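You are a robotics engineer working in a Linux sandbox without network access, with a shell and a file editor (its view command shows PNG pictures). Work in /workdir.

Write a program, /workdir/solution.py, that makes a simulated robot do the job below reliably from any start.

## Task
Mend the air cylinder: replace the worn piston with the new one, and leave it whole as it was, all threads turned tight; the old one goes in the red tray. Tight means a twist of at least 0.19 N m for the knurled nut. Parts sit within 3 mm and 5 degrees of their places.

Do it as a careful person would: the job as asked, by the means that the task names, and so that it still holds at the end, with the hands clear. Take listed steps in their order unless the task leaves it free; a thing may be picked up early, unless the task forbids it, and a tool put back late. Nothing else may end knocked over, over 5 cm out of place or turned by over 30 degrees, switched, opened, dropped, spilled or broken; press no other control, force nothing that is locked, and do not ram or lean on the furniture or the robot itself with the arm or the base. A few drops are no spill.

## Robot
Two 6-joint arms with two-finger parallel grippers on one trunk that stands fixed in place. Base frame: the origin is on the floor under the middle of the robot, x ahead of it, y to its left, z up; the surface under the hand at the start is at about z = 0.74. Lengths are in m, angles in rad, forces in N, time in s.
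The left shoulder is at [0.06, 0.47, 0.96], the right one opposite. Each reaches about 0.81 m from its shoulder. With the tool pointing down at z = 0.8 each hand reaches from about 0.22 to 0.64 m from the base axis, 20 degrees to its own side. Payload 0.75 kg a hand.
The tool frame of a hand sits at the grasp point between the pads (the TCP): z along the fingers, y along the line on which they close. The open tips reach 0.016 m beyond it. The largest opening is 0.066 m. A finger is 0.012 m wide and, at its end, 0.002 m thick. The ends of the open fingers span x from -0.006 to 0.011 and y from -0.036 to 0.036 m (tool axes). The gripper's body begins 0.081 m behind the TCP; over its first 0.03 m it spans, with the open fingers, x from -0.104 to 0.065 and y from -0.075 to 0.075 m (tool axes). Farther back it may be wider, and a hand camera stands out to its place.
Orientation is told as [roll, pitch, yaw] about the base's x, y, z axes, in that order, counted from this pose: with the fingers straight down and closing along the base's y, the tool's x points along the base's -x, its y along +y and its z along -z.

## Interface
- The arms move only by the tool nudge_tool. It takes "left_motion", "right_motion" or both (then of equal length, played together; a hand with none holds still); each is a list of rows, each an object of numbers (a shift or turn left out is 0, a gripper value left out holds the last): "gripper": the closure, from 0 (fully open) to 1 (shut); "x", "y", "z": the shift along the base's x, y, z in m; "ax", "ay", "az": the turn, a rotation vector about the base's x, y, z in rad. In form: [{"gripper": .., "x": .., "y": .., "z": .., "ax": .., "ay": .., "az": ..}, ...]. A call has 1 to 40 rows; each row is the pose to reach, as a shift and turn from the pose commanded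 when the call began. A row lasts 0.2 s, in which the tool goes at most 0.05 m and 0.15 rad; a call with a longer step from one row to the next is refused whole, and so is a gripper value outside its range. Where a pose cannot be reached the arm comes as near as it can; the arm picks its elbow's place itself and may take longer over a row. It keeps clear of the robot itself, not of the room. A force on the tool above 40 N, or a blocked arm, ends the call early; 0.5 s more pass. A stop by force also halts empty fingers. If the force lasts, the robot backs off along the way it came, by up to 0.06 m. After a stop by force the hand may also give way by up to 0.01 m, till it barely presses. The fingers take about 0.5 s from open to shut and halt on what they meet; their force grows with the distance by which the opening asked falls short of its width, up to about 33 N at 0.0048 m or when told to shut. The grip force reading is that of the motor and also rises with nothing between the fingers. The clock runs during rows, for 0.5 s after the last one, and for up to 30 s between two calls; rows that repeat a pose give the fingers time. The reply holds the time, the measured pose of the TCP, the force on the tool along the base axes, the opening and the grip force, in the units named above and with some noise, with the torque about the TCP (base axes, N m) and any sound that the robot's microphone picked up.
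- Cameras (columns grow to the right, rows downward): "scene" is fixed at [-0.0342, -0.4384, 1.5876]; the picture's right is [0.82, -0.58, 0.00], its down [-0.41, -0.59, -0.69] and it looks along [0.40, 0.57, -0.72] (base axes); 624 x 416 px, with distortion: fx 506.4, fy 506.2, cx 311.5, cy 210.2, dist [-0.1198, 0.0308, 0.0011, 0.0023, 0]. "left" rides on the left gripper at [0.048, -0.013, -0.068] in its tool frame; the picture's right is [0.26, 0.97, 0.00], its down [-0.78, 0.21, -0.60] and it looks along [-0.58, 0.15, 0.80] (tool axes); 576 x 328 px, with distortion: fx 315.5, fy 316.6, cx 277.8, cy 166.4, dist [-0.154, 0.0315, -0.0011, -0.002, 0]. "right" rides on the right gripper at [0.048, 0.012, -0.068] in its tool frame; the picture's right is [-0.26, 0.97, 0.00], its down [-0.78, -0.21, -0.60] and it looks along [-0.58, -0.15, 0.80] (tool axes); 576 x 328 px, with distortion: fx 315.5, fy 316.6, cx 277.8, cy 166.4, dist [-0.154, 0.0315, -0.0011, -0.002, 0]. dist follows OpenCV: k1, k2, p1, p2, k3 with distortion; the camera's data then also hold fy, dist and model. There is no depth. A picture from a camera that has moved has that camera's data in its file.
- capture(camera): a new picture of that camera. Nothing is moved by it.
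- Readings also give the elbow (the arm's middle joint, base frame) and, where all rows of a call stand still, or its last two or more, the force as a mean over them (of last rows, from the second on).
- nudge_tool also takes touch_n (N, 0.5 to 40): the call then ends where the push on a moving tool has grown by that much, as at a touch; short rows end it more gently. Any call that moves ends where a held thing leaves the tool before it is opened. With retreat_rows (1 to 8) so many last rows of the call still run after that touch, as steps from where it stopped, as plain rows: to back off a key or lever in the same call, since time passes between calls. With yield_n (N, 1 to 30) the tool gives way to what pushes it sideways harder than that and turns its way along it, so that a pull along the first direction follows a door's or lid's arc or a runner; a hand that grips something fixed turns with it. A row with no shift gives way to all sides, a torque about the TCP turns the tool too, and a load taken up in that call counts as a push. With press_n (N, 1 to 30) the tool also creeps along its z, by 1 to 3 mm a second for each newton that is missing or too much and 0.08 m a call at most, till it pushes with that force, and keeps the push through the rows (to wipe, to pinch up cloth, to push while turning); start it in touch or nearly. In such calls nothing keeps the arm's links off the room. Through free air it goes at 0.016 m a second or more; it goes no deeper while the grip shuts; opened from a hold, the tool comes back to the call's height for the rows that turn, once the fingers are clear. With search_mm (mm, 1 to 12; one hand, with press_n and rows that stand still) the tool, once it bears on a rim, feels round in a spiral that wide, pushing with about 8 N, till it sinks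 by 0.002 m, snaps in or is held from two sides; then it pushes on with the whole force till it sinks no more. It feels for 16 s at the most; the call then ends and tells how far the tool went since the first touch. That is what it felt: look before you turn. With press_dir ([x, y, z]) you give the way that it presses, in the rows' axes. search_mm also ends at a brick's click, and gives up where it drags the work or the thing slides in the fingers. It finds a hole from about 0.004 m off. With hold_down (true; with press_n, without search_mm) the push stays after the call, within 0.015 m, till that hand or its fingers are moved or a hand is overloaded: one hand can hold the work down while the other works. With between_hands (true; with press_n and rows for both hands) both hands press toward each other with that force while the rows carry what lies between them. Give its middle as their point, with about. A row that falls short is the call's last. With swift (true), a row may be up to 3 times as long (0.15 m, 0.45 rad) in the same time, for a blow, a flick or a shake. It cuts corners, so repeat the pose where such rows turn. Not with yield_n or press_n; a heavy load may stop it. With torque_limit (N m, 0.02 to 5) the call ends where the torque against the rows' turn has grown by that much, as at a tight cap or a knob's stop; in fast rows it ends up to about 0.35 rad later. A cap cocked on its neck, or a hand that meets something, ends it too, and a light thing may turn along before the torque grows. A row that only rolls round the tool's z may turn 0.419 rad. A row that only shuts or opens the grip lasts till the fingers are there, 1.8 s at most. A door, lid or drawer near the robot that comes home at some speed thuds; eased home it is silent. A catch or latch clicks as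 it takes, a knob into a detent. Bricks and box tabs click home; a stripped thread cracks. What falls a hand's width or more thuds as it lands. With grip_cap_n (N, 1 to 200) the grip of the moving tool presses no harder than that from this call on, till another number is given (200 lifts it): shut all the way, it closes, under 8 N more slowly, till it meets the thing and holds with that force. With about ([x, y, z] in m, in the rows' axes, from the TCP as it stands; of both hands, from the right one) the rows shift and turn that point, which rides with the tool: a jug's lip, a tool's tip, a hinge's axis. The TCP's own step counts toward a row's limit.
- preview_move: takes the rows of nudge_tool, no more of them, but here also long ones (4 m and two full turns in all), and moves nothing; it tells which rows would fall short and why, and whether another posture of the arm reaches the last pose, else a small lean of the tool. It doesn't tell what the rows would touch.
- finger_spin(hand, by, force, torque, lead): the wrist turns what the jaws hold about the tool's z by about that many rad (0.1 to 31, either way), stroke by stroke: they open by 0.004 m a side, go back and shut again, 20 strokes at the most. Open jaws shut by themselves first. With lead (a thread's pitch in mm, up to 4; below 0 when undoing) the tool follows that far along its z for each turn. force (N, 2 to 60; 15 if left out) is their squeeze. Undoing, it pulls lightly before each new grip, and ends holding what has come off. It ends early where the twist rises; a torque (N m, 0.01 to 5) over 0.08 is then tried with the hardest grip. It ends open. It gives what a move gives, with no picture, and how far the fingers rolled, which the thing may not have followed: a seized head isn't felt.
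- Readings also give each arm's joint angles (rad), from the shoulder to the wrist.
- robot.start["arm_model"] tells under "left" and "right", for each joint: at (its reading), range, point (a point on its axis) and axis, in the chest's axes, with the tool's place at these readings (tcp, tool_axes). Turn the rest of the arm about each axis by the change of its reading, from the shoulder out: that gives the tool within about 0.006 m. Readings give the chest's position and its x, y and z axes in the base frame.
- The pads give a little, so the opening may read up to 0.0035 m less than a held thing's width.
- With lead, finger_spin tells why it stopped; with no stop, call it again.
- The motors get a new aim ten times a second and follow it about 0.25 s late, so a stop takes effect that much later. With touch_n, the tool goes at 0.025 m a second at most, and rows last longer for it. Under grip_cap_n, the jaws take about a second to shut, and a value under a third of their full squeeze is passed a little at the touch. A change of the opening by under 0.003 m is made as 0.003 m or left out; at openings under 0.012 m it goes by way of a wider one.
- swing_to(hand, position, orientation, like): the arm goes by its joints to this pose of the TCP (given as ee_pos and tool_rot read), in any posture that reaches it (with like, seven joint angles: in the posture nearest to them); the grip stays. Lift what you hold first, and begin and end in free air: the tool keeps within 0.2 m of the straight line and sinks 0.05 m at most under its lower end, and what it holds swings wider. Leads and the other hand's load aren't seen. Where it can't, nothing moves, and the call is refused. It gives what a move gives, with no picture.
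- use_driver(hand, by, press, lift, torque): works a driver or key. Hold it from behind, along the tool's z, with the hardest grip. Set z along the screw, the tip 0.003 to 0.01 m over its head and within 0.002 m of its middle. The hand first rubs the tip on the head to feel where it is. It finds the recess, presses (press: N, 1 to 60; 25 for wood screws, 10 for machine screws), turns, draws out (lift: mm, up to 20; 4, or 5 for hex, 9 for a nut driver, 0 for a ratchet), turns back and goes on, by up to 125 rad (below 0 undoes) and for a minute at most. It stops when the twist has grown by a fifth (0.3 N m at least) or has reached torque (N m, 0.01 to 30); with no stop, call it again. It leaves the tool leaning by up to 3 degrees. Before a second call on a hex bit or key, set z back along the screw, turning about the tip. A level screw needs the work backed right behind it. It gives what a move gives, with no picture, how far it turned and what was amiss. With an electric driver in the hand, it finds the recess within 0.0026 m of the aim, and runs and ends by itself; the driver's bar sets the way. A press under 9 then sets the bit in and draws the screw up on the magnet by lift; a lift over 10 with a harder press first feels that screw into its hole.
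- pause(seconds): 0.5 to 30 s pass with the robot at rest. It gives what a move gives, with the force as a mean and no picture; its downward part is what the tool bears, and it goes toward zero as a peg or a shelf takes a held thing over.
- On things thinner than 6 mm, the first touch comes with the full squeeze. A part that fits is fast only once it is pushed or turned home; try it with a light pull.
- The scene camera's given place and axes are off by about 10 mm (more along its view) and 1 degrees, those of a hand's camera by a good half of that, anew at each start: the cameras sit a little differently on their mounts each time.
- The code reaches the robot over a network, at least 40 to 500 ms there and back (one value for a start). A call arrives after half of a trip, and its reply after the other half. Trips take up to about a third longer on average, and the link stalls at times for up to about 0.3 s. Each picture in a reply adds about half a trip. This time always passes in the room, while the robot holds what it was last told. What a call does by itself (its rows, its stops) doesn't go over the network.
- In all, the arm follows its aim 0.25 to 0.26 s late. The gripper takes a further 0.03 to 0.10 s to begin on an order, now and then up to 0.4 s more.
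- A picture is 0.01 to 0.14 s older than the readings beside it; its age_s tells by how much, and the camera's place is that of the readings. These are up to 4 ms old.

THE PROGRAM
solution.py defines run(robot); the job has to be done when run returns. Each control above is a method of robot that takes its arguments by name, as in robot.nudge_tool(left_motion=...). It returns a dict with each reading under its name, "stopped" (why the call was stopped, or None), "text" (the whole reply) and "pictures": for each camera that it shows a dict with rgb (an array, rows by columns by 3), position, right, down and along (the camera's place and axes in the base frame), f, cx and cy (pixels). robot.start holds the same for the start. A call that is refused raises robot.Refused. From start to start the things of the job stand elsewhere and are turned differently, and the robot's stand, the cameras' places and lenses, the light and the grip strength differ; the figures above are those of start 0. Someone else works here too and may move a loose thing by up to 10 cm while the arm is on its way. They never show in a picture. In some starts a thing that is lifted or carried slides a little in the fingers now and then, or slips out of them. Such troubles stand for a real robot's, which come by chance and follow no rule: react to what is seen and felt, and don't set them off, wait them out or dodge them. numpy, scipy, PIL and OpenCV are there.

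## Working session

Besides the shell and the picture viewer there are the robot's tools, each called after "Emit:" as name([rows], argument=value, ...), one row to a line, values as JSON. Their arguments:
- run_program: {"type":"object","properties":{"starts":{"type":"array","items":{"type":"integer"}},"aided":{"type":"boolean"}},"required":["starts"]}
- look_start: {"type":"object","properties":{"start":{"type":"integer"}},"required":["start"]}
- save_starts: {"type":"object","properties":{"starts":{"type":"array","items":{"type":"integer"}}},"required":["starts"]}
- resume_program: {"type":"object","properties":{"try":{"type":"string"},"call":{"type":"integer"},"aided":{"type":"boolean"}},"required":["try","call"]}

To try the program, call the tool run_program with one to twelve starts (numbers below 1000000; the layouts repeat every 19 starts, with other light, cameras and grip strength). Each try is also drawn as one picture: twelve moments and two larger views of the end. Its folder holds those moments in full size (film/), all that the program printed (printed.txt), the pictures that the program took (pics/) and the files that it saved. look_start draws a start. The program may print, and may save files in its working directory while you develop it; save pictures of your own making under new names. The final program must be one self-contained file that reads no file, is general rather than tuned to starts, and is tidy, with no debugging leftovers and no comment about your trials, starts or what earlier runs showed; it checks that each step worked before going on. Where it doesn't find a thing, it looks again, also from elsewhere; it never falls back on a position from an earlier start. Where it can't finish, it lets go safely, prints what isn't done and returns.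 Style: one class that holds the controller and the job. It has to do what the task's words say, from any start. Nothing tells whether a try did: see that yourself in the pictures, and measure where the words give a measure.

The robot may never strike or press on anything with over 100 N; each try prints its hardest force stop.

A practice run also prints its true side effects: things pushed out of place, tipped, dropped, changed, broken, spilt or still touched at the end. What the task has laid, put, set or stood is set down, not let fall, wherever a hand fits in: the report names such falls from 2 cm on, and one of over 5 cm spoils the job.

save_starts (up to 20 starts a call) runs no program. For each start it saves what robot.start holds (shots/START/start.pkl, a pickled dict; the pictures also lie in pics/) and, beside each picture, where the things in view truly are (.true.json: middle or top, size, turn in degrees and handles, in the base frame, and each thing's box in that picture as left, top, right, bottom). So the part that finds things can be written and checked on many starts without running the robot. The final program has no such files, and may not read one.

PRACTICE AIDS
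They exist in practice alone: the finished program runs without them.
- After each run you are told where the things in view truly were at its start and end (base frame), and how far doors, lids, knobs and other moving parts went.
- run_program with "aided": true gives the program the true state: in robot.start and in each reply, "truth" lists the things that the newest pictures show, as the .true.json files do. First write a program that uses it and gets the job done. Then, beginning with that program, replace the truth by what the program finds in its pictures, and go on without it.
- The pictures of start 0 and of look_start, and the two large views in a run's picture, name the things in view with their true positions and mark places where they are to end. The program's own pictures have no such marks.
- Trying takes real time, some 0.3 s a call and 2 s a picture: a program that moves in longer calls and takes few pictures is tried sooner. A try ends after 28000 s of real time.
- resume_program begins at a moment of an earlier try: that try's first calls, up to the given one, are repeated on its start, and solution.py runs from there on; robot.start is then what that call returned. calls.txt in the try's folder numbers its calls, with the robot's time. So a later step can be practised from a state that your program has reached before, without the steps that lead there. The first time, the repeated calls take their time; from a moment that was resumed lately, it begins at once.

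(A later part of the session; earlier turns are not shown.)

```bash
cd /workdir; cat src/a_geom.py src/c_parts.py
```

```text
"""Mend the air cylinder: swap the worn piston for the new one and close the cylinder again.

The hand cameras are calibrated on the fingertips and the arms on the cylinder itself; all parts
are then located by fitting their outlines to the pictures. Poses are 4x4 matrices in a level
world frame that nearly coincides with the robot's base frame.
"""
from contextlib import suppress
from itertools import chain, islice, product
from types import SimpleNamespace as Record

import cv2
import numpy as np
from scipy.spatial import ConvexHull
from scipy.spatial.transform import Rotation

HANDS = ("left", "right")
TRIES = 12
JOINTS = [0, 1, 3, 4, 5, 6]                   # the readings hold one joint that does not move
TOOL_DOWN = np.diag([-1.0, 1.0, -1.0])
UP = np.array([0.0, 0.0, 1.0])
COMPASS = np.array([(np.cos(angle), np.sin(angle), 0.0) for angle in np.arange(16) * np.pi / 8])
TABLE = 0.74
CELL = 0.005
GRID = np.stack(np.meshgrid(np.arange(0.1, 0.8, CELL), np.arange(-0.55, 0.55, CELL), 0.0, indexing="ij"), -1)[:, :, 0]
WRIST = 0.2                                   # from the wrist's centre to the TCP
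FULL_OPENING = 0.066
TIP = 0.016                                   # from the TCP to the fingers' ends
FINGER = np.array([(-0.0017, 0, 0.016), (0.0082, 0, 0.016), (0.0082, 0.002, 0.016), (-0.0017, 0.002, 0.016),
                   (0.0142, 0.002, -0.014), (0.0142, 0.015, -0.014), (-0.0196, 0.0049, -0.034), (-0.032, 0.008, -0.068),
                   (0.021, 0.06, -0.014), (-0.032, 0.06, -0.068), (0.025, 0.008, -0.05)])
STRAIGHT_ELBOW = 0.23
STRETCH = 0.6                                 # the farthest that the wrist is taken from the shoulder
WRIST_BEND = 2.12                             # the farthest that it is bent
STRENGTH = 1.16                               # the moment, in kg m, that the shoulder is asked to lift
MAX_LEAN = 0.65                               # beyond it, a part is set down on the way and gripped anew

# The joints rest short of their command by a sag, give or take their friction;
# at the shoulder, both grow with its moment.
SAG = np.array([0.0, 0.0, -0.0075, 0.0, -0.001, 0.0])
SAG_BY_MOMENT = np.array([0.0, -0.0245, 0.0, 0.0, 0.0, 0.0])
FRICTION = np.array([0.0015, 0.0, 0.005, 0.0, 0.0, 0.0])
FRICTION_BY_MOMENT = np.array([0.0, 0.016, 0.0, 0.0, 0.0, 0.0])
STIFFNESS = np.array([86.0, 250.0, 250.0, 60.0, 100.0, 7.7])

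SWINGS = np.array([0.0, -0.5, 0.5, -1.0, 1.0, -1.5, 1.5, -2.1, 2.1, -2.7, 2.7])     # turns of the hand to choose from
SWEEP = 2.9                                   # half of the wrist's stroke on a nut
STROKE_OPENING = 0.031                        # clears both the nut and the piston rod
SNUG, ENOUGH, TIGHT = 0.13, 0.26, 0.32        # twists as the wrist feels them, its own friction included


# ---------------------------------------------------------------------------------- geometry

def turn(vector):
    """The rotation matrix of a rotation vector."""
    return cv2.Rodrigues(np.asarray(vector, float))[0]


def turn_vector(matrix):
    return Rotation.from_matrix(matrix).as_rotvec()


def frame(position=(0, 0, 0), axes=None):
    pose = np.eye(4)
    pose[:3, 3] = position
    if axes is not None:
        pose[:3, :3] = axes
    return pose


def inverse(pose):
    return frame(-pose[:3, :3].T @ pose[:3, 3], pose[:3, :3].T)


def apply(pose, points):
    return np.asarray(points, float) @ pose[:3, :3].T + pose[:3, 3]


def offset(six):
    """The pose made of a shift and a rotation vector."""
    return frame(six[:3], turn(six[3:]))


def offset_of(pose):
    return np.r_[pose[:3, 3], turn_vector(pose[:3, :3])]


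def spread_about(origin, deviations):
    """The covariance of a pose that may shift along and turn about the axes of a frame in it."""
    axes = origin[:3, :3]
    carry = np.block([[axes, np.cross(origin[:3, 3], axes.T).T], [np.zeros((3, 3)), axes]])
    return carry @ np.diag(np.square(deviations)) @ carry.T


def turned_about(pose, point, vector):
    return frame(point, turn(vector)) @ shifted(pose, -np.asarray(point))


def shifted(pose, shift):
    return frame(pose[:3, 3] + shift, pose[:3, :3])


def raised(pose, height):
    return shifted(pose, height * UP)


def levelled(pose, height):
    """The upright pose at this height that is over or under a pose and turned like it."""
    return frame(np.r_[pose[:2, 3], height], turn(bearing(pose[:3, 0]) * UP))


def between(a, b, share):
    way = turn_vector(b[:3, :3] @ a[:3, :3].T)
    return frame(a[:3, 3] + share * (b[:3, 3] - a[:3, 3]), turn(share * way) @ a[:3, :3])


def eased(start, goal, speed):
    """The rows of a straight move that starts and ends gently."""
    way = pose_error(goal, start)
    count = int(1.4 * max(norm(way[:3]) / (0.2 * speed), norm(way[3:]) / 0.1)) + 1
    share = np.arange(1, count + 1) / count
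    return [between(start, goal, s) for s in 0.2 * share + 0.8 * share * share * (3 - 2 * share)]


def norm(vector):
    return float(np.linalg.norm(vector))


def apart(a, b):
    """The level distance between two poses."""
    return norm(a[:2, 3] - b[:2, 3])


def cell_of(point):
    """The index of the grid's cell nearest to a point."""
    return tuple(((point - GRID[0, 0])[:2] / CELL).round().astype(int).clip(0, np.array(GRID.shape[:2]) - 1))


def heading(angle):
    return np.array([np.cos(angle), np.sin(angle), 0.0])


def bearing(vector):
    return float(np.arctan2(vector[1], vector[0]))


def wrap(angle, period=2 * np.pi):
    return (angle + period / 2) % period - period / 2


def tilt_of(pose):
    """The angle of a pose's z from the vertical, up or down."""
    return float(np.arccos(np.clip(abs(pose[2, 2]), 0, 1)))


def is_upright(pose):
    return pose[2, 2] > 0.9


def angle_between(a, b):
    return norm(pose_error(a, b)[3:])


def slant(grip):
    """The tool's lean at which a part that it holds like this is upright."""
    return float(np.arctan2(-grip[0, 2], -grip[2, 2]))


def yaw_of(tool):
    return bearing(tool[:3, 1]) - np.pi / 2


def tool_pose(position, yaw, lean=0.0):
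    """Fingers down, with the camera looking and the fingertips leaning toward yaw."""
    return frame(position, turn(lean * np.cross(heading(yaw), UP)) @ turn(yaw * UP) @ TOOL_DOWN)


def hand_points(opening):
    """Points on the underside of hand and wrist in the tool frame, the four corners of the fingertips first."""
    sections = ((0.016, -0.0017, 0.0082, 0.002), (0.0, -0.007, 0.012, 0.009),
                (-0.016, -0.014, 0.016, 0.017), (-0.04, -0.023, 0.025, 0.027))
    fingers = [(x, side * (opening / 2 + out), z) for z, *across, out in sections for x in across for side in (-1, 1)]
    camera = product((0.04, 0.052, 0.064), np.linspace(-0.03, 0.03, 5), [-0.056])
    rail = product(np.linspace(-0.03, 0.065, 7), np.linspace(-0.077, 0.077, 11), [-0.072])
    block = product(np.linspace(-0.112, -0.04, 6), np.linspace(-0.05, 0.05, 7), [-0.09])
    wrist = [0.05 * way - back * UP for way in COMPASS for back in np.arange(0.12, 0.25, 0.02)]
    return np.array([*fingers, *camera, *rail, *block, *wrist])


def meets_platform(tool):
    """Whether the hand comes too near to the platform that carries the arms."""
    points = apply(tool, [(0, 0, -0.083), (-0.06, 0, -0.154)])
    return (points[:, 0] < np.interp(points[:, 2], (0.8, 0.9, 0.93), (0.255, 0.215, 0.0))).any()


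def elbow_for(wrist_out, wrist_up):
    """How far out and up from the shoulder the elbow is when the wrist is here."""
    upper, fore, stretch = 0.306, 0.3, np.hypot(wrist_out, wrist_up)
    bend = np.arccos(np.clip((stretch ** 2 + upper ** 2 - fore ** 2) / (2 * stretch * upper), -1, 1))
    angle = np.arctan2(wrist_up, wrist_out) + bend
    return upper * np.cos(angle), upper * np.sin(angle)


def shoulder_moment(wrist_out, wrist_up, tip_out, load):
    """What arm and load weigh on the shoulder, in kg m, from where the wrist and the TCP are."""
    return 0.843 * elbow_for(wrist_out, wrist_up)[0] + 0.948 * wrist_out + (0.365 + load / 9.81) * tip_out


def forward(arm, angles):
    """The tool's pose at these joint angles, and its Jacobian."""
    pose, axes, points = np.eye(4), [], []
    for axis, point, angle in zip(arm.axes, arm.points, angles - arm.zero):
        axes.append(pose[:3, :3] @ axis)
        points.append(apply(pose, point))
        rotation = turn(axis * angle)
        pose = pose @ frame(point - rotation @ point, rotation)
    pose = pose @ arm.tool
    axes = np.array(axes)
    return pose, np.r_[np.cross(axes, pose[:3, 3] - np.array(points)).T, axes.T]


def pose_error(goal, pose):
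    return np.r_[goal[:3, 3] - pose[:3, 3], turn_vector(goal[:3, :3] @ pose[:3, :3].T)]


def short_steps(arm, commands):
    """The commands, with more between them where a step would be too long for a row."""
    steps = [arm.command]
    for command in commands:
        way = pose_error(forward(arm, command)[0], forward(arm, steps[-1])[0])
        steps += list(np.linspace(steps[-1], command, int(max(norm(way[:3]) / 0.046, norm(way[3:]) / 0.14)) + 2)[1:])
    return steps[1:]


def backward(arm, goal, angles):
    """Joint angles for a tool pose, starting from the given ones, and the error that is left.

    Where the wrist is nearly straight, the tool may tilt a little, so that the forearm need not spin round.
    """
    for _ in range(40):
        pose, jacobian = forward(arm, angles)
        error, slack = pose_error(goal, pose), 0.1 * max(1 - (angles[4] / 0.3) ** 2, 0)
        weighted, spring = jacobian.T * (100, 100, 100, 1, 1, 1), np.diag((0, 0, 0, slack ** 2, 0, 0))
        step = np.linalg.solve(weighted @ jacobian + spring + 1e-6 * np.eye(6), weighted @ error - spring @ angles)
        if np.abs(step).max() < 4e-6:
            break
        angles = np.clip(angles + step * min(1.0, 0.4 / np.abs(step).max()), *arm.limits)
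    return angles, max(norm(error[:3]) - 0.02 * slack, norm(error[3:]) - slack)



# ---------------------------------------------------------------------------------- the parts
# The cylinder's and the head's frames lie in the head's top face, a nut's and a piston's in its foot.

HEAD_TOP = 0.098                              # above the bench
STUDS = [np.array([x, y, 0.0]) for x, y in ((-0.038, -0.038), (0.038, 0.038), (-0.038, 0.038), (0.038, -0.038))]
STUD_TOP = 0.014
THREAD = 0.0075                               # a nut's travel from the start of the thread to its seat
LEAD = 0.00125 / (2 * np.pi)                  # its travel for each radian
MOUTH_TOP = -0.016
BORE_FLOOR = -0.068
ROD_TOP = 0.057
TRAY_SIZE = np.array([0.15, 0.14, 0.03])
TRAY_FLOOR = 0.004

BODY = [box((-0.056, -0.072, -HEAD_TOP), (0.056, 0.072, -0.088)), plate(0.05, 0.05, 0.008, -0.088, BORE_FLOOR),
        rod((0, 0), 0.045, BORE_FLOOR, MOUTH_TOP),
        *(rod(stud, 0.0036, BORE_FLOOR, 0.0, ends=(False, False)) for stud in STUDS)]
MOUTH = [ring((0, 0), 0.0422, MOUTH_TOP)]
COVER = [plate(0.05, 0.05, 0.0085, -0.016, 0.0), rod((0, 0), 0.018, 0.0, 0.0168)]
TRAY = [box(TRAY_SIZE * (-0.5, -0.5, 0) + inset, TRAY_SIZE * (0.5, 0.5, 1) - cut) for inset, cut in
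        (((0, 0, 0), (0, 0, 0.026)), ((0.144, 0, 0), 0), ((0, 0.134, 0), 0), (0, (0.144, 0, 0)), (0, (0, 0.134, 0)))]


def nut_shapes(centre):
    return [rod(centre, 0.01225, 0.006, 0.017, dark=1), ring(centre, 0.0044, 0.017),
            rod(centre, 0.0076, 0.0, 0.006, ends=(True, False)), ring(centre, 0.0045, 0.0)]


# foot, contact, tips: heights of the underside, of the grip's middle and of the fingers' ends;
# width, span: the opening when held and when approached; leans: how far the hand can lean to set it down;
# swing: the step in which its pivoting in the fingers is searched; sway: lean kept in hand to right it;
# draw: the lift that frees it from the cylinder; stops: heights above its seat where it may stay;
# sunk: how many of its shapes are out of sight on its seat; ledge: where on the cylinder it may land;
# yaws: the turns to search when it stands; stances: the tilts at which it can rest, each with its leeway;
# margin: the distance to keep from the bench's edge; away: that from the cylinder, when it is put aside;
# least: the merit that a fit of it needs to have, off its seat;
# patch: points of its body, whose colour, beside the bench's, is under light and within blue.
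NUT = dict(shapes=nut_shapes((0, 0)), foot=0.0, contact=0.0115, tips=0.002, width=0.0238, span=0.034, weight=0.0,
           leans=(-0.62, 0.75), swing=0.15, sway=0.0, draw=0.012, stops=(0, 0.0025, 0.005, THREAD, 0.011),
           sunk=0, ledge=0.0, yaws=(0,), stances=((0, 0.012), (np.pi / 2, 0.012), (0.87, 0.08), (np.pi, 0.012)),
           margin=0.11, away=0.0, least=2.8)
HEAD = dict(shapes=COVER + [ring((0, 0), 0.0084, 0.0172)] + [ring(stud, 0.0046, 0.0) for stud in STUDS],
            foot=-0.016, contact=0.011, tips=0.0025, width=0.0357, span=0.052, weight=5.0,
            leans=(-0.6, 0.75), swing=0.07, sway=0.1, draw=0.09, stops=(0, 0.01, 0.02, 0.03),
            sunk=0, ledge=0.03, yaws=0.15 * np.array([0, -1, 1, -2, 2, -3, 3, -4, 4, -5, 5]),
            stances=((0, 0.012), (0, 0.15)),
            patch=circle((0, 0), 0.034, -0.004)[:, :3], margin=0.08, away=0.24, least=6.8, light=3.0, blue=(1.25, 3.0))
PISTON = dict(shapes=[rod((0, 0), 0.0395, 0.0015, 0.02), rod((0, 0), 0.008, 0.02, 0.1235)],
              foot=0.0, contact=0.098, tips=0.086, width=0.0155, span=0.044, weight=4.5,
              leans=(-1.1, 1.1), swing=0.05, sway=0.06, draw=0.1, stops=(0, 0.017, 0.034, 0.05),
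              sunk=1, ledge=MOUTH_TOP, yaws=(0,), stances=((0, 0.012), (1.865, 0.03), (0.4, 0.15)),
              patch=circle((0, 0), 0.026, 0.012)[:, :3], margin=0.1, away=0.0, least=6.8, light=3.0, blue=(1.33, 3.0))
WORN_PISTON = dict(PISTON, light=1.0, blue=(1.07, 1.33))


def make_part(name, kind, seat):
    """A part of this kind, with its place in the cylinder's frame; its pose is yet to be found."""
    solids = [shape.corners for shape in kind["shapes"] if shape.planes is not None]
    outline = np.concatenate(solids + [[kind["foot"] * UP]])
    return Record(name=name, seat=frame(seat), pose=None, seated=not kind["sunk"], dropped=False, searches=0, gave=0.0,
                  outline=outline, half=outline[:, 0].max(), hand=hand_points(kind["span"]), **kind)


def middle_of(part):
    """The point by which a part is gripped."""
    return apply(part.pose, part.contact * UP)


def agrees(part, pose):
    """Whether a pose is about the one that a part is believed to have."""
    return (part.pose is not None and norm(pose[:3, 3] - part.pose[:3, 3]) < 0.012
            and pose[:3, 2] @ part.pose[:3, 2] > 0.9)


def heights_of(part):
    return apply(part.pose, part.outline)[:, 2]


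def on_bench(part):
    return heights_of(part).min() < TABLE + 0.008


def is_sound(part):
    """Whether a part stands upright, and did not get there by a fall."""
    return is_upright(part.pose) and not part.dropped


def is_toppled(part):
    """Whether a piston or the head lies, or leans on something."""
    return part.name != "nut" and part.pose[2, 2] < 0.985


def resting(part, point, axes):
    """The pose with these axes in which a part rests on a point."""
    return frame(point - np.r_[part.contact * axes[:2, 2], (part.outline @ axes[2]).min()], axes)


def gripping(part, axes, aside=0.003):
    """The tool's pose with these axes round a part, as deep as the fingertips may go."""
    floor = part.pose[2, 3] + part.tips if is_upright(part.pose) else heights_of(part).min() + 0.0015
    middle = np.r_[middle_of(part)[:2], max(middle_of(part)[2], floor + 0.007)]
    pose = frame(middle, axes) @ frame((-aside, 0, part.contact - part.tips - TIP))
    excess = max(floor - apply(pose, part.hand[:4])[:, 2].min(), 0)
    return pose @ frame((0, 0, excess / axes[2, 2]))


def crowding(part, tool, things):
    """How much of the hand, opened for a part, comes within a centimetre of the bench or of these things."""
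    points = apply(tool, part.hand)
    return norm((0.01 - np.r_[gaps(points, things), points[4:, 2] - TABLE]).clip(min=0))
```

```bash
cd /workdir; cat src/d_ctrl.py
```

```text
class CylinderRepair:
    """Controls both arms and does the job."""

    def __init__(self, robot):
        self.robot = robot
        self.reading = robot.start
        self.arms = {hand: self.make_arm(hand) for hand in HANDS}
        self.nuts = [make_part("nut", NUT, stud) for stud in STUDS]
        self.head = make_part("head", HEAD, (0, 0, 0))
        self.worn = make_part("worn piston", WORN_PISTON, (0, 0, BORE_FLOOR))
        self.new = make_part("new piston", PISTON, (0, 0, BORE_FLOOR))
        self.parts = self.nuts + [self.head, self.worn, self.new]
        self.cylinder = self.tray = None
        self.reserved = []
        self.bench, self.inland = np.zeros(GRID.shape[:2], bool), np.zeros(GRID.shape[:2])
        self.corrections = {camera: np.eye(4) for camera in HANDS + ("scene",)}

    # ------------------------------------------------------------------------------ arm state

    def make_arm(self, hand):
        """The arm's model, with the wrist's roll counted about the tool's z, so that it tightens on either arm."""
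        model, chest = self.robot.start["arm_model"][hand], np.array(self.robot.start["chest position"])
        axes = np.array(model["axis"])[JOINTS]
        tool = frame(model["tcp"] + chest, Rotation.from_matrix(np.array(model["tool_axes"]).T).as_matrix())
        signs = np.r_[np.ones(5), np.sign(axes[5] @ tool[:3, 2])]
        arm = Record(axes=axes * (signs / np.linalg.norm(axes, axis=1))[:, None], signs=signs, tool=tool,
                     points=np.array(model["point"])[JOINTS] + chest, zero=np.array(model["at"])[JOINTS] * signs,
                     limits=np.array(model["range"])[JOINTS].T,
                     errors=np.zeros(15), covariance=None, sightings=[], mount=None, belief=None,
                     sag=SAG.copy(), strength=STRENGTH, part=None, grip=None, load=0.0, parked=False, setbacks=0)
        arm.limits[0, 2] = STRAIGHT_ELBOW
        arm.command = arm.angles = self.read_angles(arm, hand)
        return arm

    def read_pose(self, hand):
        axes = Rotation.from_euler("xyz", self.reading[hand + "_tool_rot"]).as_matrix() @ TOOL_DOWN
        return frame(self.reading[hand + "_ee_pos"], axes)

    def read_angles(self, arm, hand):
        """Joint angles refined by the tool's pose, which reads more finely."""
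        angles, pose = np.array(self.reading[hand + "_joint angles"])[JOINTS] * arm.signs, self.read_pose(hand)
        now, jacobian = forward(arm, angles)
        weighted = jacobian.T * np.array([1e-4] * 3 + [1e-3] * 3) ** -2.0
        return angles + np.linalg.solve(weighted @ jacobian + np.eye(6) * 1e-3 ** -2, weighted @ pose_error(pose, now))

    def call(self, name, **arguments):
        try:
            reply = getattr(self.robot, name)(**arguments)
        except self.robot.Refused as refusal:
            raise RuntimeError("the robot refused a call: %s" % refusal) from refusal
        if "left_ee_pos" in reply:
            self.reading = reply
            for hand, arm in self.arms.items():
                arm.angles = self.read_angles(arm, hand)
                if arm.part:
                    arm.part.pose = self.true_pose(hand) @ arm.grip
        return reply

    def true_pose(self, hand, angles=None, errors=None):
        """Where the tool truly is: the readings, corrected by the joints' and the base's errors."""
        arm = self.arms[hand]
        errors = arm.errors if errors is None else errors
        return shifted(forward(arm, (arm.angles if angles is None else angles) + errors[:6])[0], errors[6:9])

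    def solve(self, hand, goal, near=None):
        """The joint readings at which the tool truly has this pose; without near, the wrist is wound as needed."""
        arm = self.arms[hand]
        for start in [np.r_[arm.angles[:5], roll] for roll in (0, -2, 2)] if near is None else [near]:
            angles, error = backward(arm, shifted(goal, -arm.errors[6:9]), start + arm.errors[:6])
            if error < 1e-3:
                return angles - arm.errors[:6]
        raise RuntimeError("a pose is out of the %s arm's reach" % hand)

    def can_reach(self, hand, *poses):
        with suppress(RuntimeError):
            return all(self.stretch(hand, pose) < STRETCH + 0.002
                       and not meets_platform(forward(self.arms[hand], self.solve(hand, pose))[0]) for pose in poses)
        return False

    def opening(self, hand):
        return self.reading[hand + "_opening"]

    def shoulder(self, hand):
        return self.arms[hand].points[1] + self.arms[hand].errors[6:9]

    def outward(self, hand, point):
        """The bearing of a point from the arm's shoulder."""
        return bearing(point - self.shoulder(hand))

    def stretch(self, hand, pose):
        return norm(apply(pose, (0, 0, -WRIST)) - self.shoulder(hand))

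    def wrist_bend(self, hand, pose):
        wrist = apply(pose, (0, 0, -WRIST)) - self.shoulder(hand)
        out, up = elbow_for(norm(wrist[:2]), wrist[2])
        forearm = wrist - out * heading(bearing(wrist)) - up * UP
        return np.arccos(np.clip(forearm @ pose[:3, 2] / norm(forearm), -1, 1))

    def moment(self, hand, pose, load):
        wrist, tip = apply(pose, [(0, 0, -WRIST), (0, 0, 0)]) - self.arms[hand].points[1]
        return shoulder_moment(norm(wrist[:2]), wrist[2], norm(tip[:2]), load)

    def least_lean(self, hand, point, load=0.0):
        """How far the fingers must lean outward to lift a load at a point; below zero where there is some to spare."""
        away, leans = point - self.shoulder(hand), np.arange(-0.2, 1.0, 0.005)
        out, up = norm(away[:2]) - WRIST * np.sin(leans), away[2] + WRIST * np.cos(leans)
        moment = shoulder_moment(out, up, norm(away[:2]), load)
        excess = np.maximum(np.hypot(out, up) - STRETCH, moment - self.arms[hand].strength)
        return float(leans[excess < 0].min(initial=1.0 + max(excess[-1], 0)))

    def reachable(self, hand, pose, about=None):
        """The pose, leant outward about a point as far as the arm's reach requires."""
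        about = pose[:3, 3] if about is None else about
        axis = np.cross(heading(self.outward(hand, about)), UP)
        for lean in np.arange(0, 1.2, 0.004):
            leant = turned_about(pose, about, lean * axis)
            if self.stretch(hand, leant) < STRETCH + 0.001 and self.wrist_bend(hand, leant) < WRIST_BEND:
                return leant
        raise RuntimeError("a place is out of the %s arm's reach" % hand)

    # ------------------------------------------------------------------------------ motion

    def send(self, hand, commands, opening=None, **options):
        """Play joint commands as rows of tool poses, after a row for a new opening; tells whether all ran."""
        arm = self.arms[hand]
        origin, rows, last = forward(arm, arm.command)[0], [], np.zeros(3)
        if opening is not None:
            rows.append({"gripper": float(np.clip(1 - opening / FULL_OPENING, 0, 1))})
        for command in commands:
            step = pose_error(forward(arm, command)[0], origin)
            other = step[3:] * (1 - 2 * np.pi / max(norm(step[3:]), 1e-9))
            last = step[3:] = min(step[3:].copy(), other, key=lambda vector: norm(vector - last))
            rows.append(dict(zip(("x", "y", "z", "ax", "ay", "az"), step.tolist())))
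        arm.parked = False
        reply = self.call("nudge_tool", **{hand + "_motion": rows}, **options)
        stopped = reply["stopped"] or "out of reach" in reply["text"]
        if stopped:
            self.anchor(hand)
        elif commands:
            arm.command = commands[-1]
        if arm.part and not self.holds(hand, arm.part):
            part, arm.part, arm.load = arm.part, None, 0.0
            self.note_fall(part)
            raise RuntimeError("the %s slipped out of the fingers" % part.name)
        return not stopped

    def note_fall(self, part):
        """Expect a part that has left the fingers on what was under it."""
        height = self.cylinder[2, 3] + part.ledge if apart(part.pose, self.cylinder) < 0.06 else TABLE - part.foot
        part.pose = levelled(part.pose, min(height, part.pose[2, 3]))
        part.dropped = True

    def holds(self, hand, part):
        return 0.6 * part.width < self.opening(hand) < part.width + 0.0025

    def holding_command(self, hand, angles):
        """The command under which the arm rests at these angles with its load."""
        arm = self.arms[hand]
        pose, jacobian = forward(arm, angles)
        return angles + arm.sag + SAG_BY_MOMENT * self.moment(hand, pose, 0.0) + jacobian[2] * arm.load / STIFFNESS

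    def anchor(self, hand):
        """Give the arm an absolute aim where it stands, so that its commanded pose is known exactly."""
        arm = self.arms[hand]
        arm.command = self.holding_command(hand, arm.angles)
        pose = forward(arm, arm.command)[0]
        with suppress(RuntimeError):
            self.call("swing_to", hand=hand, position=pose[:3, 3].tolist(),
                      orientation=Rotation.from_matrix(pose[:3, :3] @ TOOL_DOWN).as_euler("xyz").tolist(),
                      like=np.insert(arm.command * arm.signs, 2, 0.0).tolist())

    def follow(self, hand, poses, opening=None, learn=False):
        """Lead the tool through these true poses, one row each, pushing the joints through their friction."""
        arm = self.arms[hand]
        angles, commands = arm.angles, []
        lead = arm.command - self.holding_command(hand, angles)
        for pose in poses:
            following = self.solve(hand, pose, angles)
            friction = FRICTION + FRICTION_BY_MOMENT * self.moment(hand, pose, arm.load)
            lead = lead.clip(-friction, friction) + (following - angles) * friction / 0.0015
            lead = lead.clip(-friction, friction)
            angles = following
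            commands.append(self.holding_command(hand, angles) + lead)
        commands = short_steps(arm, commands + [commands[-1], commands[-1], commands[-1] - 0.8 * lead])
        for first in range(0, len(commands), 39):
            if not self.send(hand, commands[first:first + 39], None if first else opening):
                if arm.load:
                    arm.strength = min(arm.strength, max(self.moment(hand, self.read_pose(hand), arm.load) - 0.06, 1.0))
                raise RuntimeError("the %s arm was held up" % hand)
        if learn and not arm.load:
            arm.sag += 0.1 * np.clip(angles - arm.angles, -0.01, 0.01)

    def move(self, hand, *goals, speed=0.12, **options):
        """Go straight from goal to goal, easing in and out."""
        starts = (self.true_pose(hand),) + goals
        self.follow(hand, [pose for a, b in zip(starts, goals) for pose in eased(a, b, speed)], **options)

    def rise(self, hand, height, speed=0.08, **options):
        self.move(hand, self.reachable(hand, raised(self.true_pose(hand), height)), speed=speed, **options)

    def roll(self, hand, angle, step=0.4, rise=0.0, **options):
        """Turn the wrist's last joint to this angle, the rest of the arm only rising."""
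        arm = self.arms[hand]
        goal = np.r_[backward(arm, raised(forward(arm, arm.command)[0], rise), arm.command)[0][:5], angle]
        count = int(abs(angle - arm.command[5]) / step) + 1
        return self.send(hand, list(np.linspace(arm.command, goal, count + 1)[1:]), **options)

    def set_opening(self, hand, opening):
        self.send(hand, [], opening)

    def travel(self, hand, goal, opening=None):
        """Go to a pose, passing above all that stands on the bench, once the other arm is out of the way."""
        for other in HANDS:
            if other != hand and self.cylinder is not None:
                self.park(other)
        self.cross(hand, goal, opening)

    def cross(self, hand, goal, opening=None):
        """Go to a pose; a nut, which would bounce far off the cylinder, is taken round it and not over it."""
        arm, start = self.arms[hand], self.true_pose(hand)
        skirt = arm.part is not None and arm.part.name == "nut"
        lowest = apply(arm.grip, arm.part.outline) if arm.part else np.array([TIP * UP])
        others = [part for part in self.parts if part.pose is not None and part is not arm.part]
        tops = [heights_of(part).max() for part in others if not (skirt and self.on_axis(part))]
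        overhang = -min((lowest @ pose[2, :3]).min() for pose in (start, goal))
        height = max([TABLE + HEAD_TOP + STUD_TOP] + tops) + 0.018 + overhang
        winding, way = self.solve(hand, goal)[5], [goal]
        unwind = abs(winding - arm.angles[5]) > 1.2
        if apart(start, goal) > 0.03 or angle_between(start, goal) > 0.6 or unwind:
            if start[2, 3] < height - 0.005:
                self.rise(hand, height - start[2, 3], 0.12)
            if goal[2, 3] < height - 0.005:
                way.insert(0, self.reachable(hand, raised(goal, height - goal[2, 3])))
            self.anchor(hand)
        if unwind:
            self.roll(hand, winding)
        if skirt:
            way[:1] = self.detour(hand, self.true_pose(hand), way[0])
        self.move(hand, *way, speed=0.15, opening=opening, learn=True)

    def detour(self, hand, start, goal):
        """The poses that bend a straight way round the cylinder, the goal last."""
        poses = [between(start, goal, share) for share in np.linspace(0, 1, 12)]
        nearest = min(poses, key=lambda pose: apart(pose, self.cylinder))
        distance = apart(nearest, self.cylinder)
        if distance > 0.078 or nearest is poses[0] or nearest is poses[-1]:
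            return [goal]
        out = heading(bearing((nearest - self.cylinder)[:3, 3]))
        via = self.reachable(hand, shifted(nearest, (0.095 - distance) * out))
        return self.detour(hand, start, via) + self.detour(hand, via, goal)

    def park(self, hand):
        """Take a hand to its own side, from where its camera overlooks the work."""
        arm = self.arms[hand]
        if not arm.parked:
            side = np.sign(self.shoulder(hand)[1])
            self.cross(hand, tool_pose(self.shoulder(hand) + (0.24, -0.03 * side, 0.1), -0.9 * side, 0.5), FULL_OPENING)
            arm.parked = True

    # ------------------------------------------------------------------------------ calibration

    def calibrate_camera(self, hand):
        """Find the camera's place on the hand from the open fingers in its picture."""
        arm, view = self.arms[hand], make_view(self.call("capture", camera=hand)["pictures"][hand])
        nominal, fingers = inverse(view.pose) @ self.read_pose(hand), finger_edges(self.opening(hand))

        def edges_at(pose):
            return fingers[in_view(view, project(view, apply(pose, fingers[:, :3])))]

        guesses = slide_edges(view, edges_at, [raised(nominal, z) for z in np.arange(-0.024, 0.025, 0.003)], 60, 4)
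        fit = max((fit_edges(view, edges_at, guess, [0.01] * 3 + [0.008] * 3, (10, 7, 5, 3, 2, 2), nominal)
                   for guess in guesses), key=lambda fit: fit.score)
        arm.mount = inverse(fit.pose)
        arm.belief = np.diag(np.array([0.05, 0.004, 0.004, 0.06, 0.06, 0.04, 0.02, 0.02, 0.005] + [0.01] * 6) ** -2.0)
        arm.belief[9:, 9:] += fit.information
        arm.covariance = np.linalg.inv(arm.belief)
        return fit.score > 0.75

    def camera_pose(self, hand, angles=None, errors=None):
        arm = self.arms[hand]
        errors = arm.errors if errors is None else errors
        return self.true_pose(hand, angles, errors) @ offset(errors[9:]) @ arm.mount

    def mount(self, hand):
        return offset(self.arms[hand].errors[9:]) @ self.arms[hand].mount

    def look(self, camera):
        """A new picture; for a hand, with the camera's true pose and the fingers noted."""
        view = make_view(self.call("capture", camera=camera)["pictures"][camera])
        view.camera = camera
        if camera in HANDS:
            view.pose, view.angles = self.camera_pose(camera), self.arms[camera].angles
            add_fingers(view, self.mount(camera), self.opening(camera))
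        return view

    def start_view(self):
        """The scene camera's first picture, in which no arm is over the work yet."""
        view = make_view(self.robot.start["pictures"]["scene"])
        view.camera = "scene"
        return view

    def overview(self):
        """Pictures from the scene camera and from the parked hands."""
        views = [self.look(camera) for camera in ["scene"] + [hand for hand in HANDS if self.arms[hand].parked]]
        for view in views:
            view.pose = self.corrections[view.camera] @ view.pose
        return views

    def sensitivity(self, hand, angles):
        """How the cylinder seems displaced, in its own frame, for each of the arm's errors."""
        errors = self.arms[hand].errors
        base = inverse(self.cylinder) @ self.camera_pose(hand, angles)
        return np.stack([offset_of(base @ inverse(self.camera_pose(hand, angles, errors + 1e-5 * unit)) @ self.cylinder)
                         for unit in np.eye(len(errors))], 1) / 1e-5

    def recalibrate(self, hand):
        """Fit the arm's errors to all its sightings of the cylinder."""
        arm = self.arms[hand]
        for _ in range(2 if len(arm.sightings) < 4 else 1):
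            total, pull = arm.belief.copy(), -arm.belief @ arm.errors
            for seen in arm.sightings:
                miss = offset_of(inverse(self.cylinder) @ self.camera_pose(hand, seen.angles) @ seen.pose)
                if len(arm.sightings) < 5:
                    seen.jacobian = self.sensitivity(hand, seen.angles)
                total += seen.jacobian.T @ seen.weight @ seen.jacobian
                pull += seen.jacobian.T @ seen.weight @ miss
            arm.covariance = np.linalg.inv(total)
            arm.errors = arm.errors + arm.covariance @ pull

    def cylinder_shapes(self):
        shapes = BODY + (COVER if self.head.seated else MOUTH)
        for nut, stud in zip(self.nuts, STUDS):
            shapes += nut_shapes(stud) if nut.seated else [rod(stud, 0.004, 0.0, STUD_TOP - 0.0004, ends=(False, True))]
        return shapes

    def loose_shapes(self, but=None):
        return [(part.shapes, part.pose) for part in self.parts
                if part.pose is not None and not part.seated and part is not but]

    def sight_cylinder(self, view, search=False):
        """Fit the cylinder in a hand's picture and improve that arm's calibration by it."""
        hand, arm, shapes = view.camera, self.arms[view.camera], self.cylinder_shapes()
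        expected = inverse(view.pose) @ self.cylinder
        jacobian = self.sensitivity(hand, view.angles)
        noise = np.diag(np.array([0.0003] * 3 + [0.0012] * 3) ** 2)
        spread = 4 * jacobian @ arm.covariance @ jacobian.T + 25 * noise
        covers = [(other, inverse(view.pose) @ pose) for other, pose in self.loose_shapes()]

        def edges_at(pose):
            return visible_edges(view, shapes, pose, covers)

        def best(guesses, windows=(10, 8, 6, 4, 3, 2, 2)):
            fits = [fit_edges(view, edges_at, guess, spread, windows, expected) for guess in guesses]
            return max(fits + [no_fit(expected)], key=merit)

        if search:
            trials = [shifted(expected @ frame(axes=turn(yaw * UP)), expected[:3, 3] * scale)
                      for yaw in (-0.07, 0, 0.07) for scale in (-0.06, 0, 0.06)]
            rough = best(slide_edges(view, edges_at, trials, 80)).pose
            fit = best([rough] + [rough @ frame(axes=turn(0.09 * heading(k * np.pi / 3))) for k in range(6)])
        else:
            fit = best([expected], (5, 3, 2, 2))
        if fit.score < (0.68 if search else 0.55) or fit.count < 60:
            return False
        weight = fit.information @ np.linalg.inv(np.eye(6) + noise @ fit.information)
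        arm.sightings.append(Record(angles=view.angles, pose=fit.pose, weight=weight, jacobian=jacobian))
        self.recalibrate(hand)
        view.pose = self.camera_pose(hand, view.angles)
        return True

    def view_pose(self, hand, point, distance, swing=0.0, lean=0.0):
        """A tool pose from which the camera sees the point clear of the fingers."""
        out = self.outward(hand, point)
        pose = turned_about(tool_pose(point, out + swing), point, lean * np.cross(heading(out), UP))
        pose = pose @ frame((0.3 * distance + 0.012, 0, -distance))
        return self.reachable(hand, raised(pose, 0.01), point) @ frame((0, 0, 0.01))

    def calibrate_arm(self, hand):
        """Look at the cylinder from several sides; tells whether it was there."""
        arm = self.arms[hand]
        for distance, swing, lean in ((0.14, 0, 0.1), (0.12, 0.9, 0), (0.13, 0, 0.3), (0.12, -0.9, 0),
                                      (0.17, 0.4, 0.2), (0.17, -0.4, 0)):
            if len(arm.sightings) < 4:
                self.travel(hand, self.view_pose(hand, self.cylinder[:3, 3], distance, swing, lean))
                view = self.look(hand)
                if self.sight_cylinder(view, search=True) and len(arm.sightings) > 2:
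                    self.note_bench(view)
        return len(arm.sightings) > 2
```

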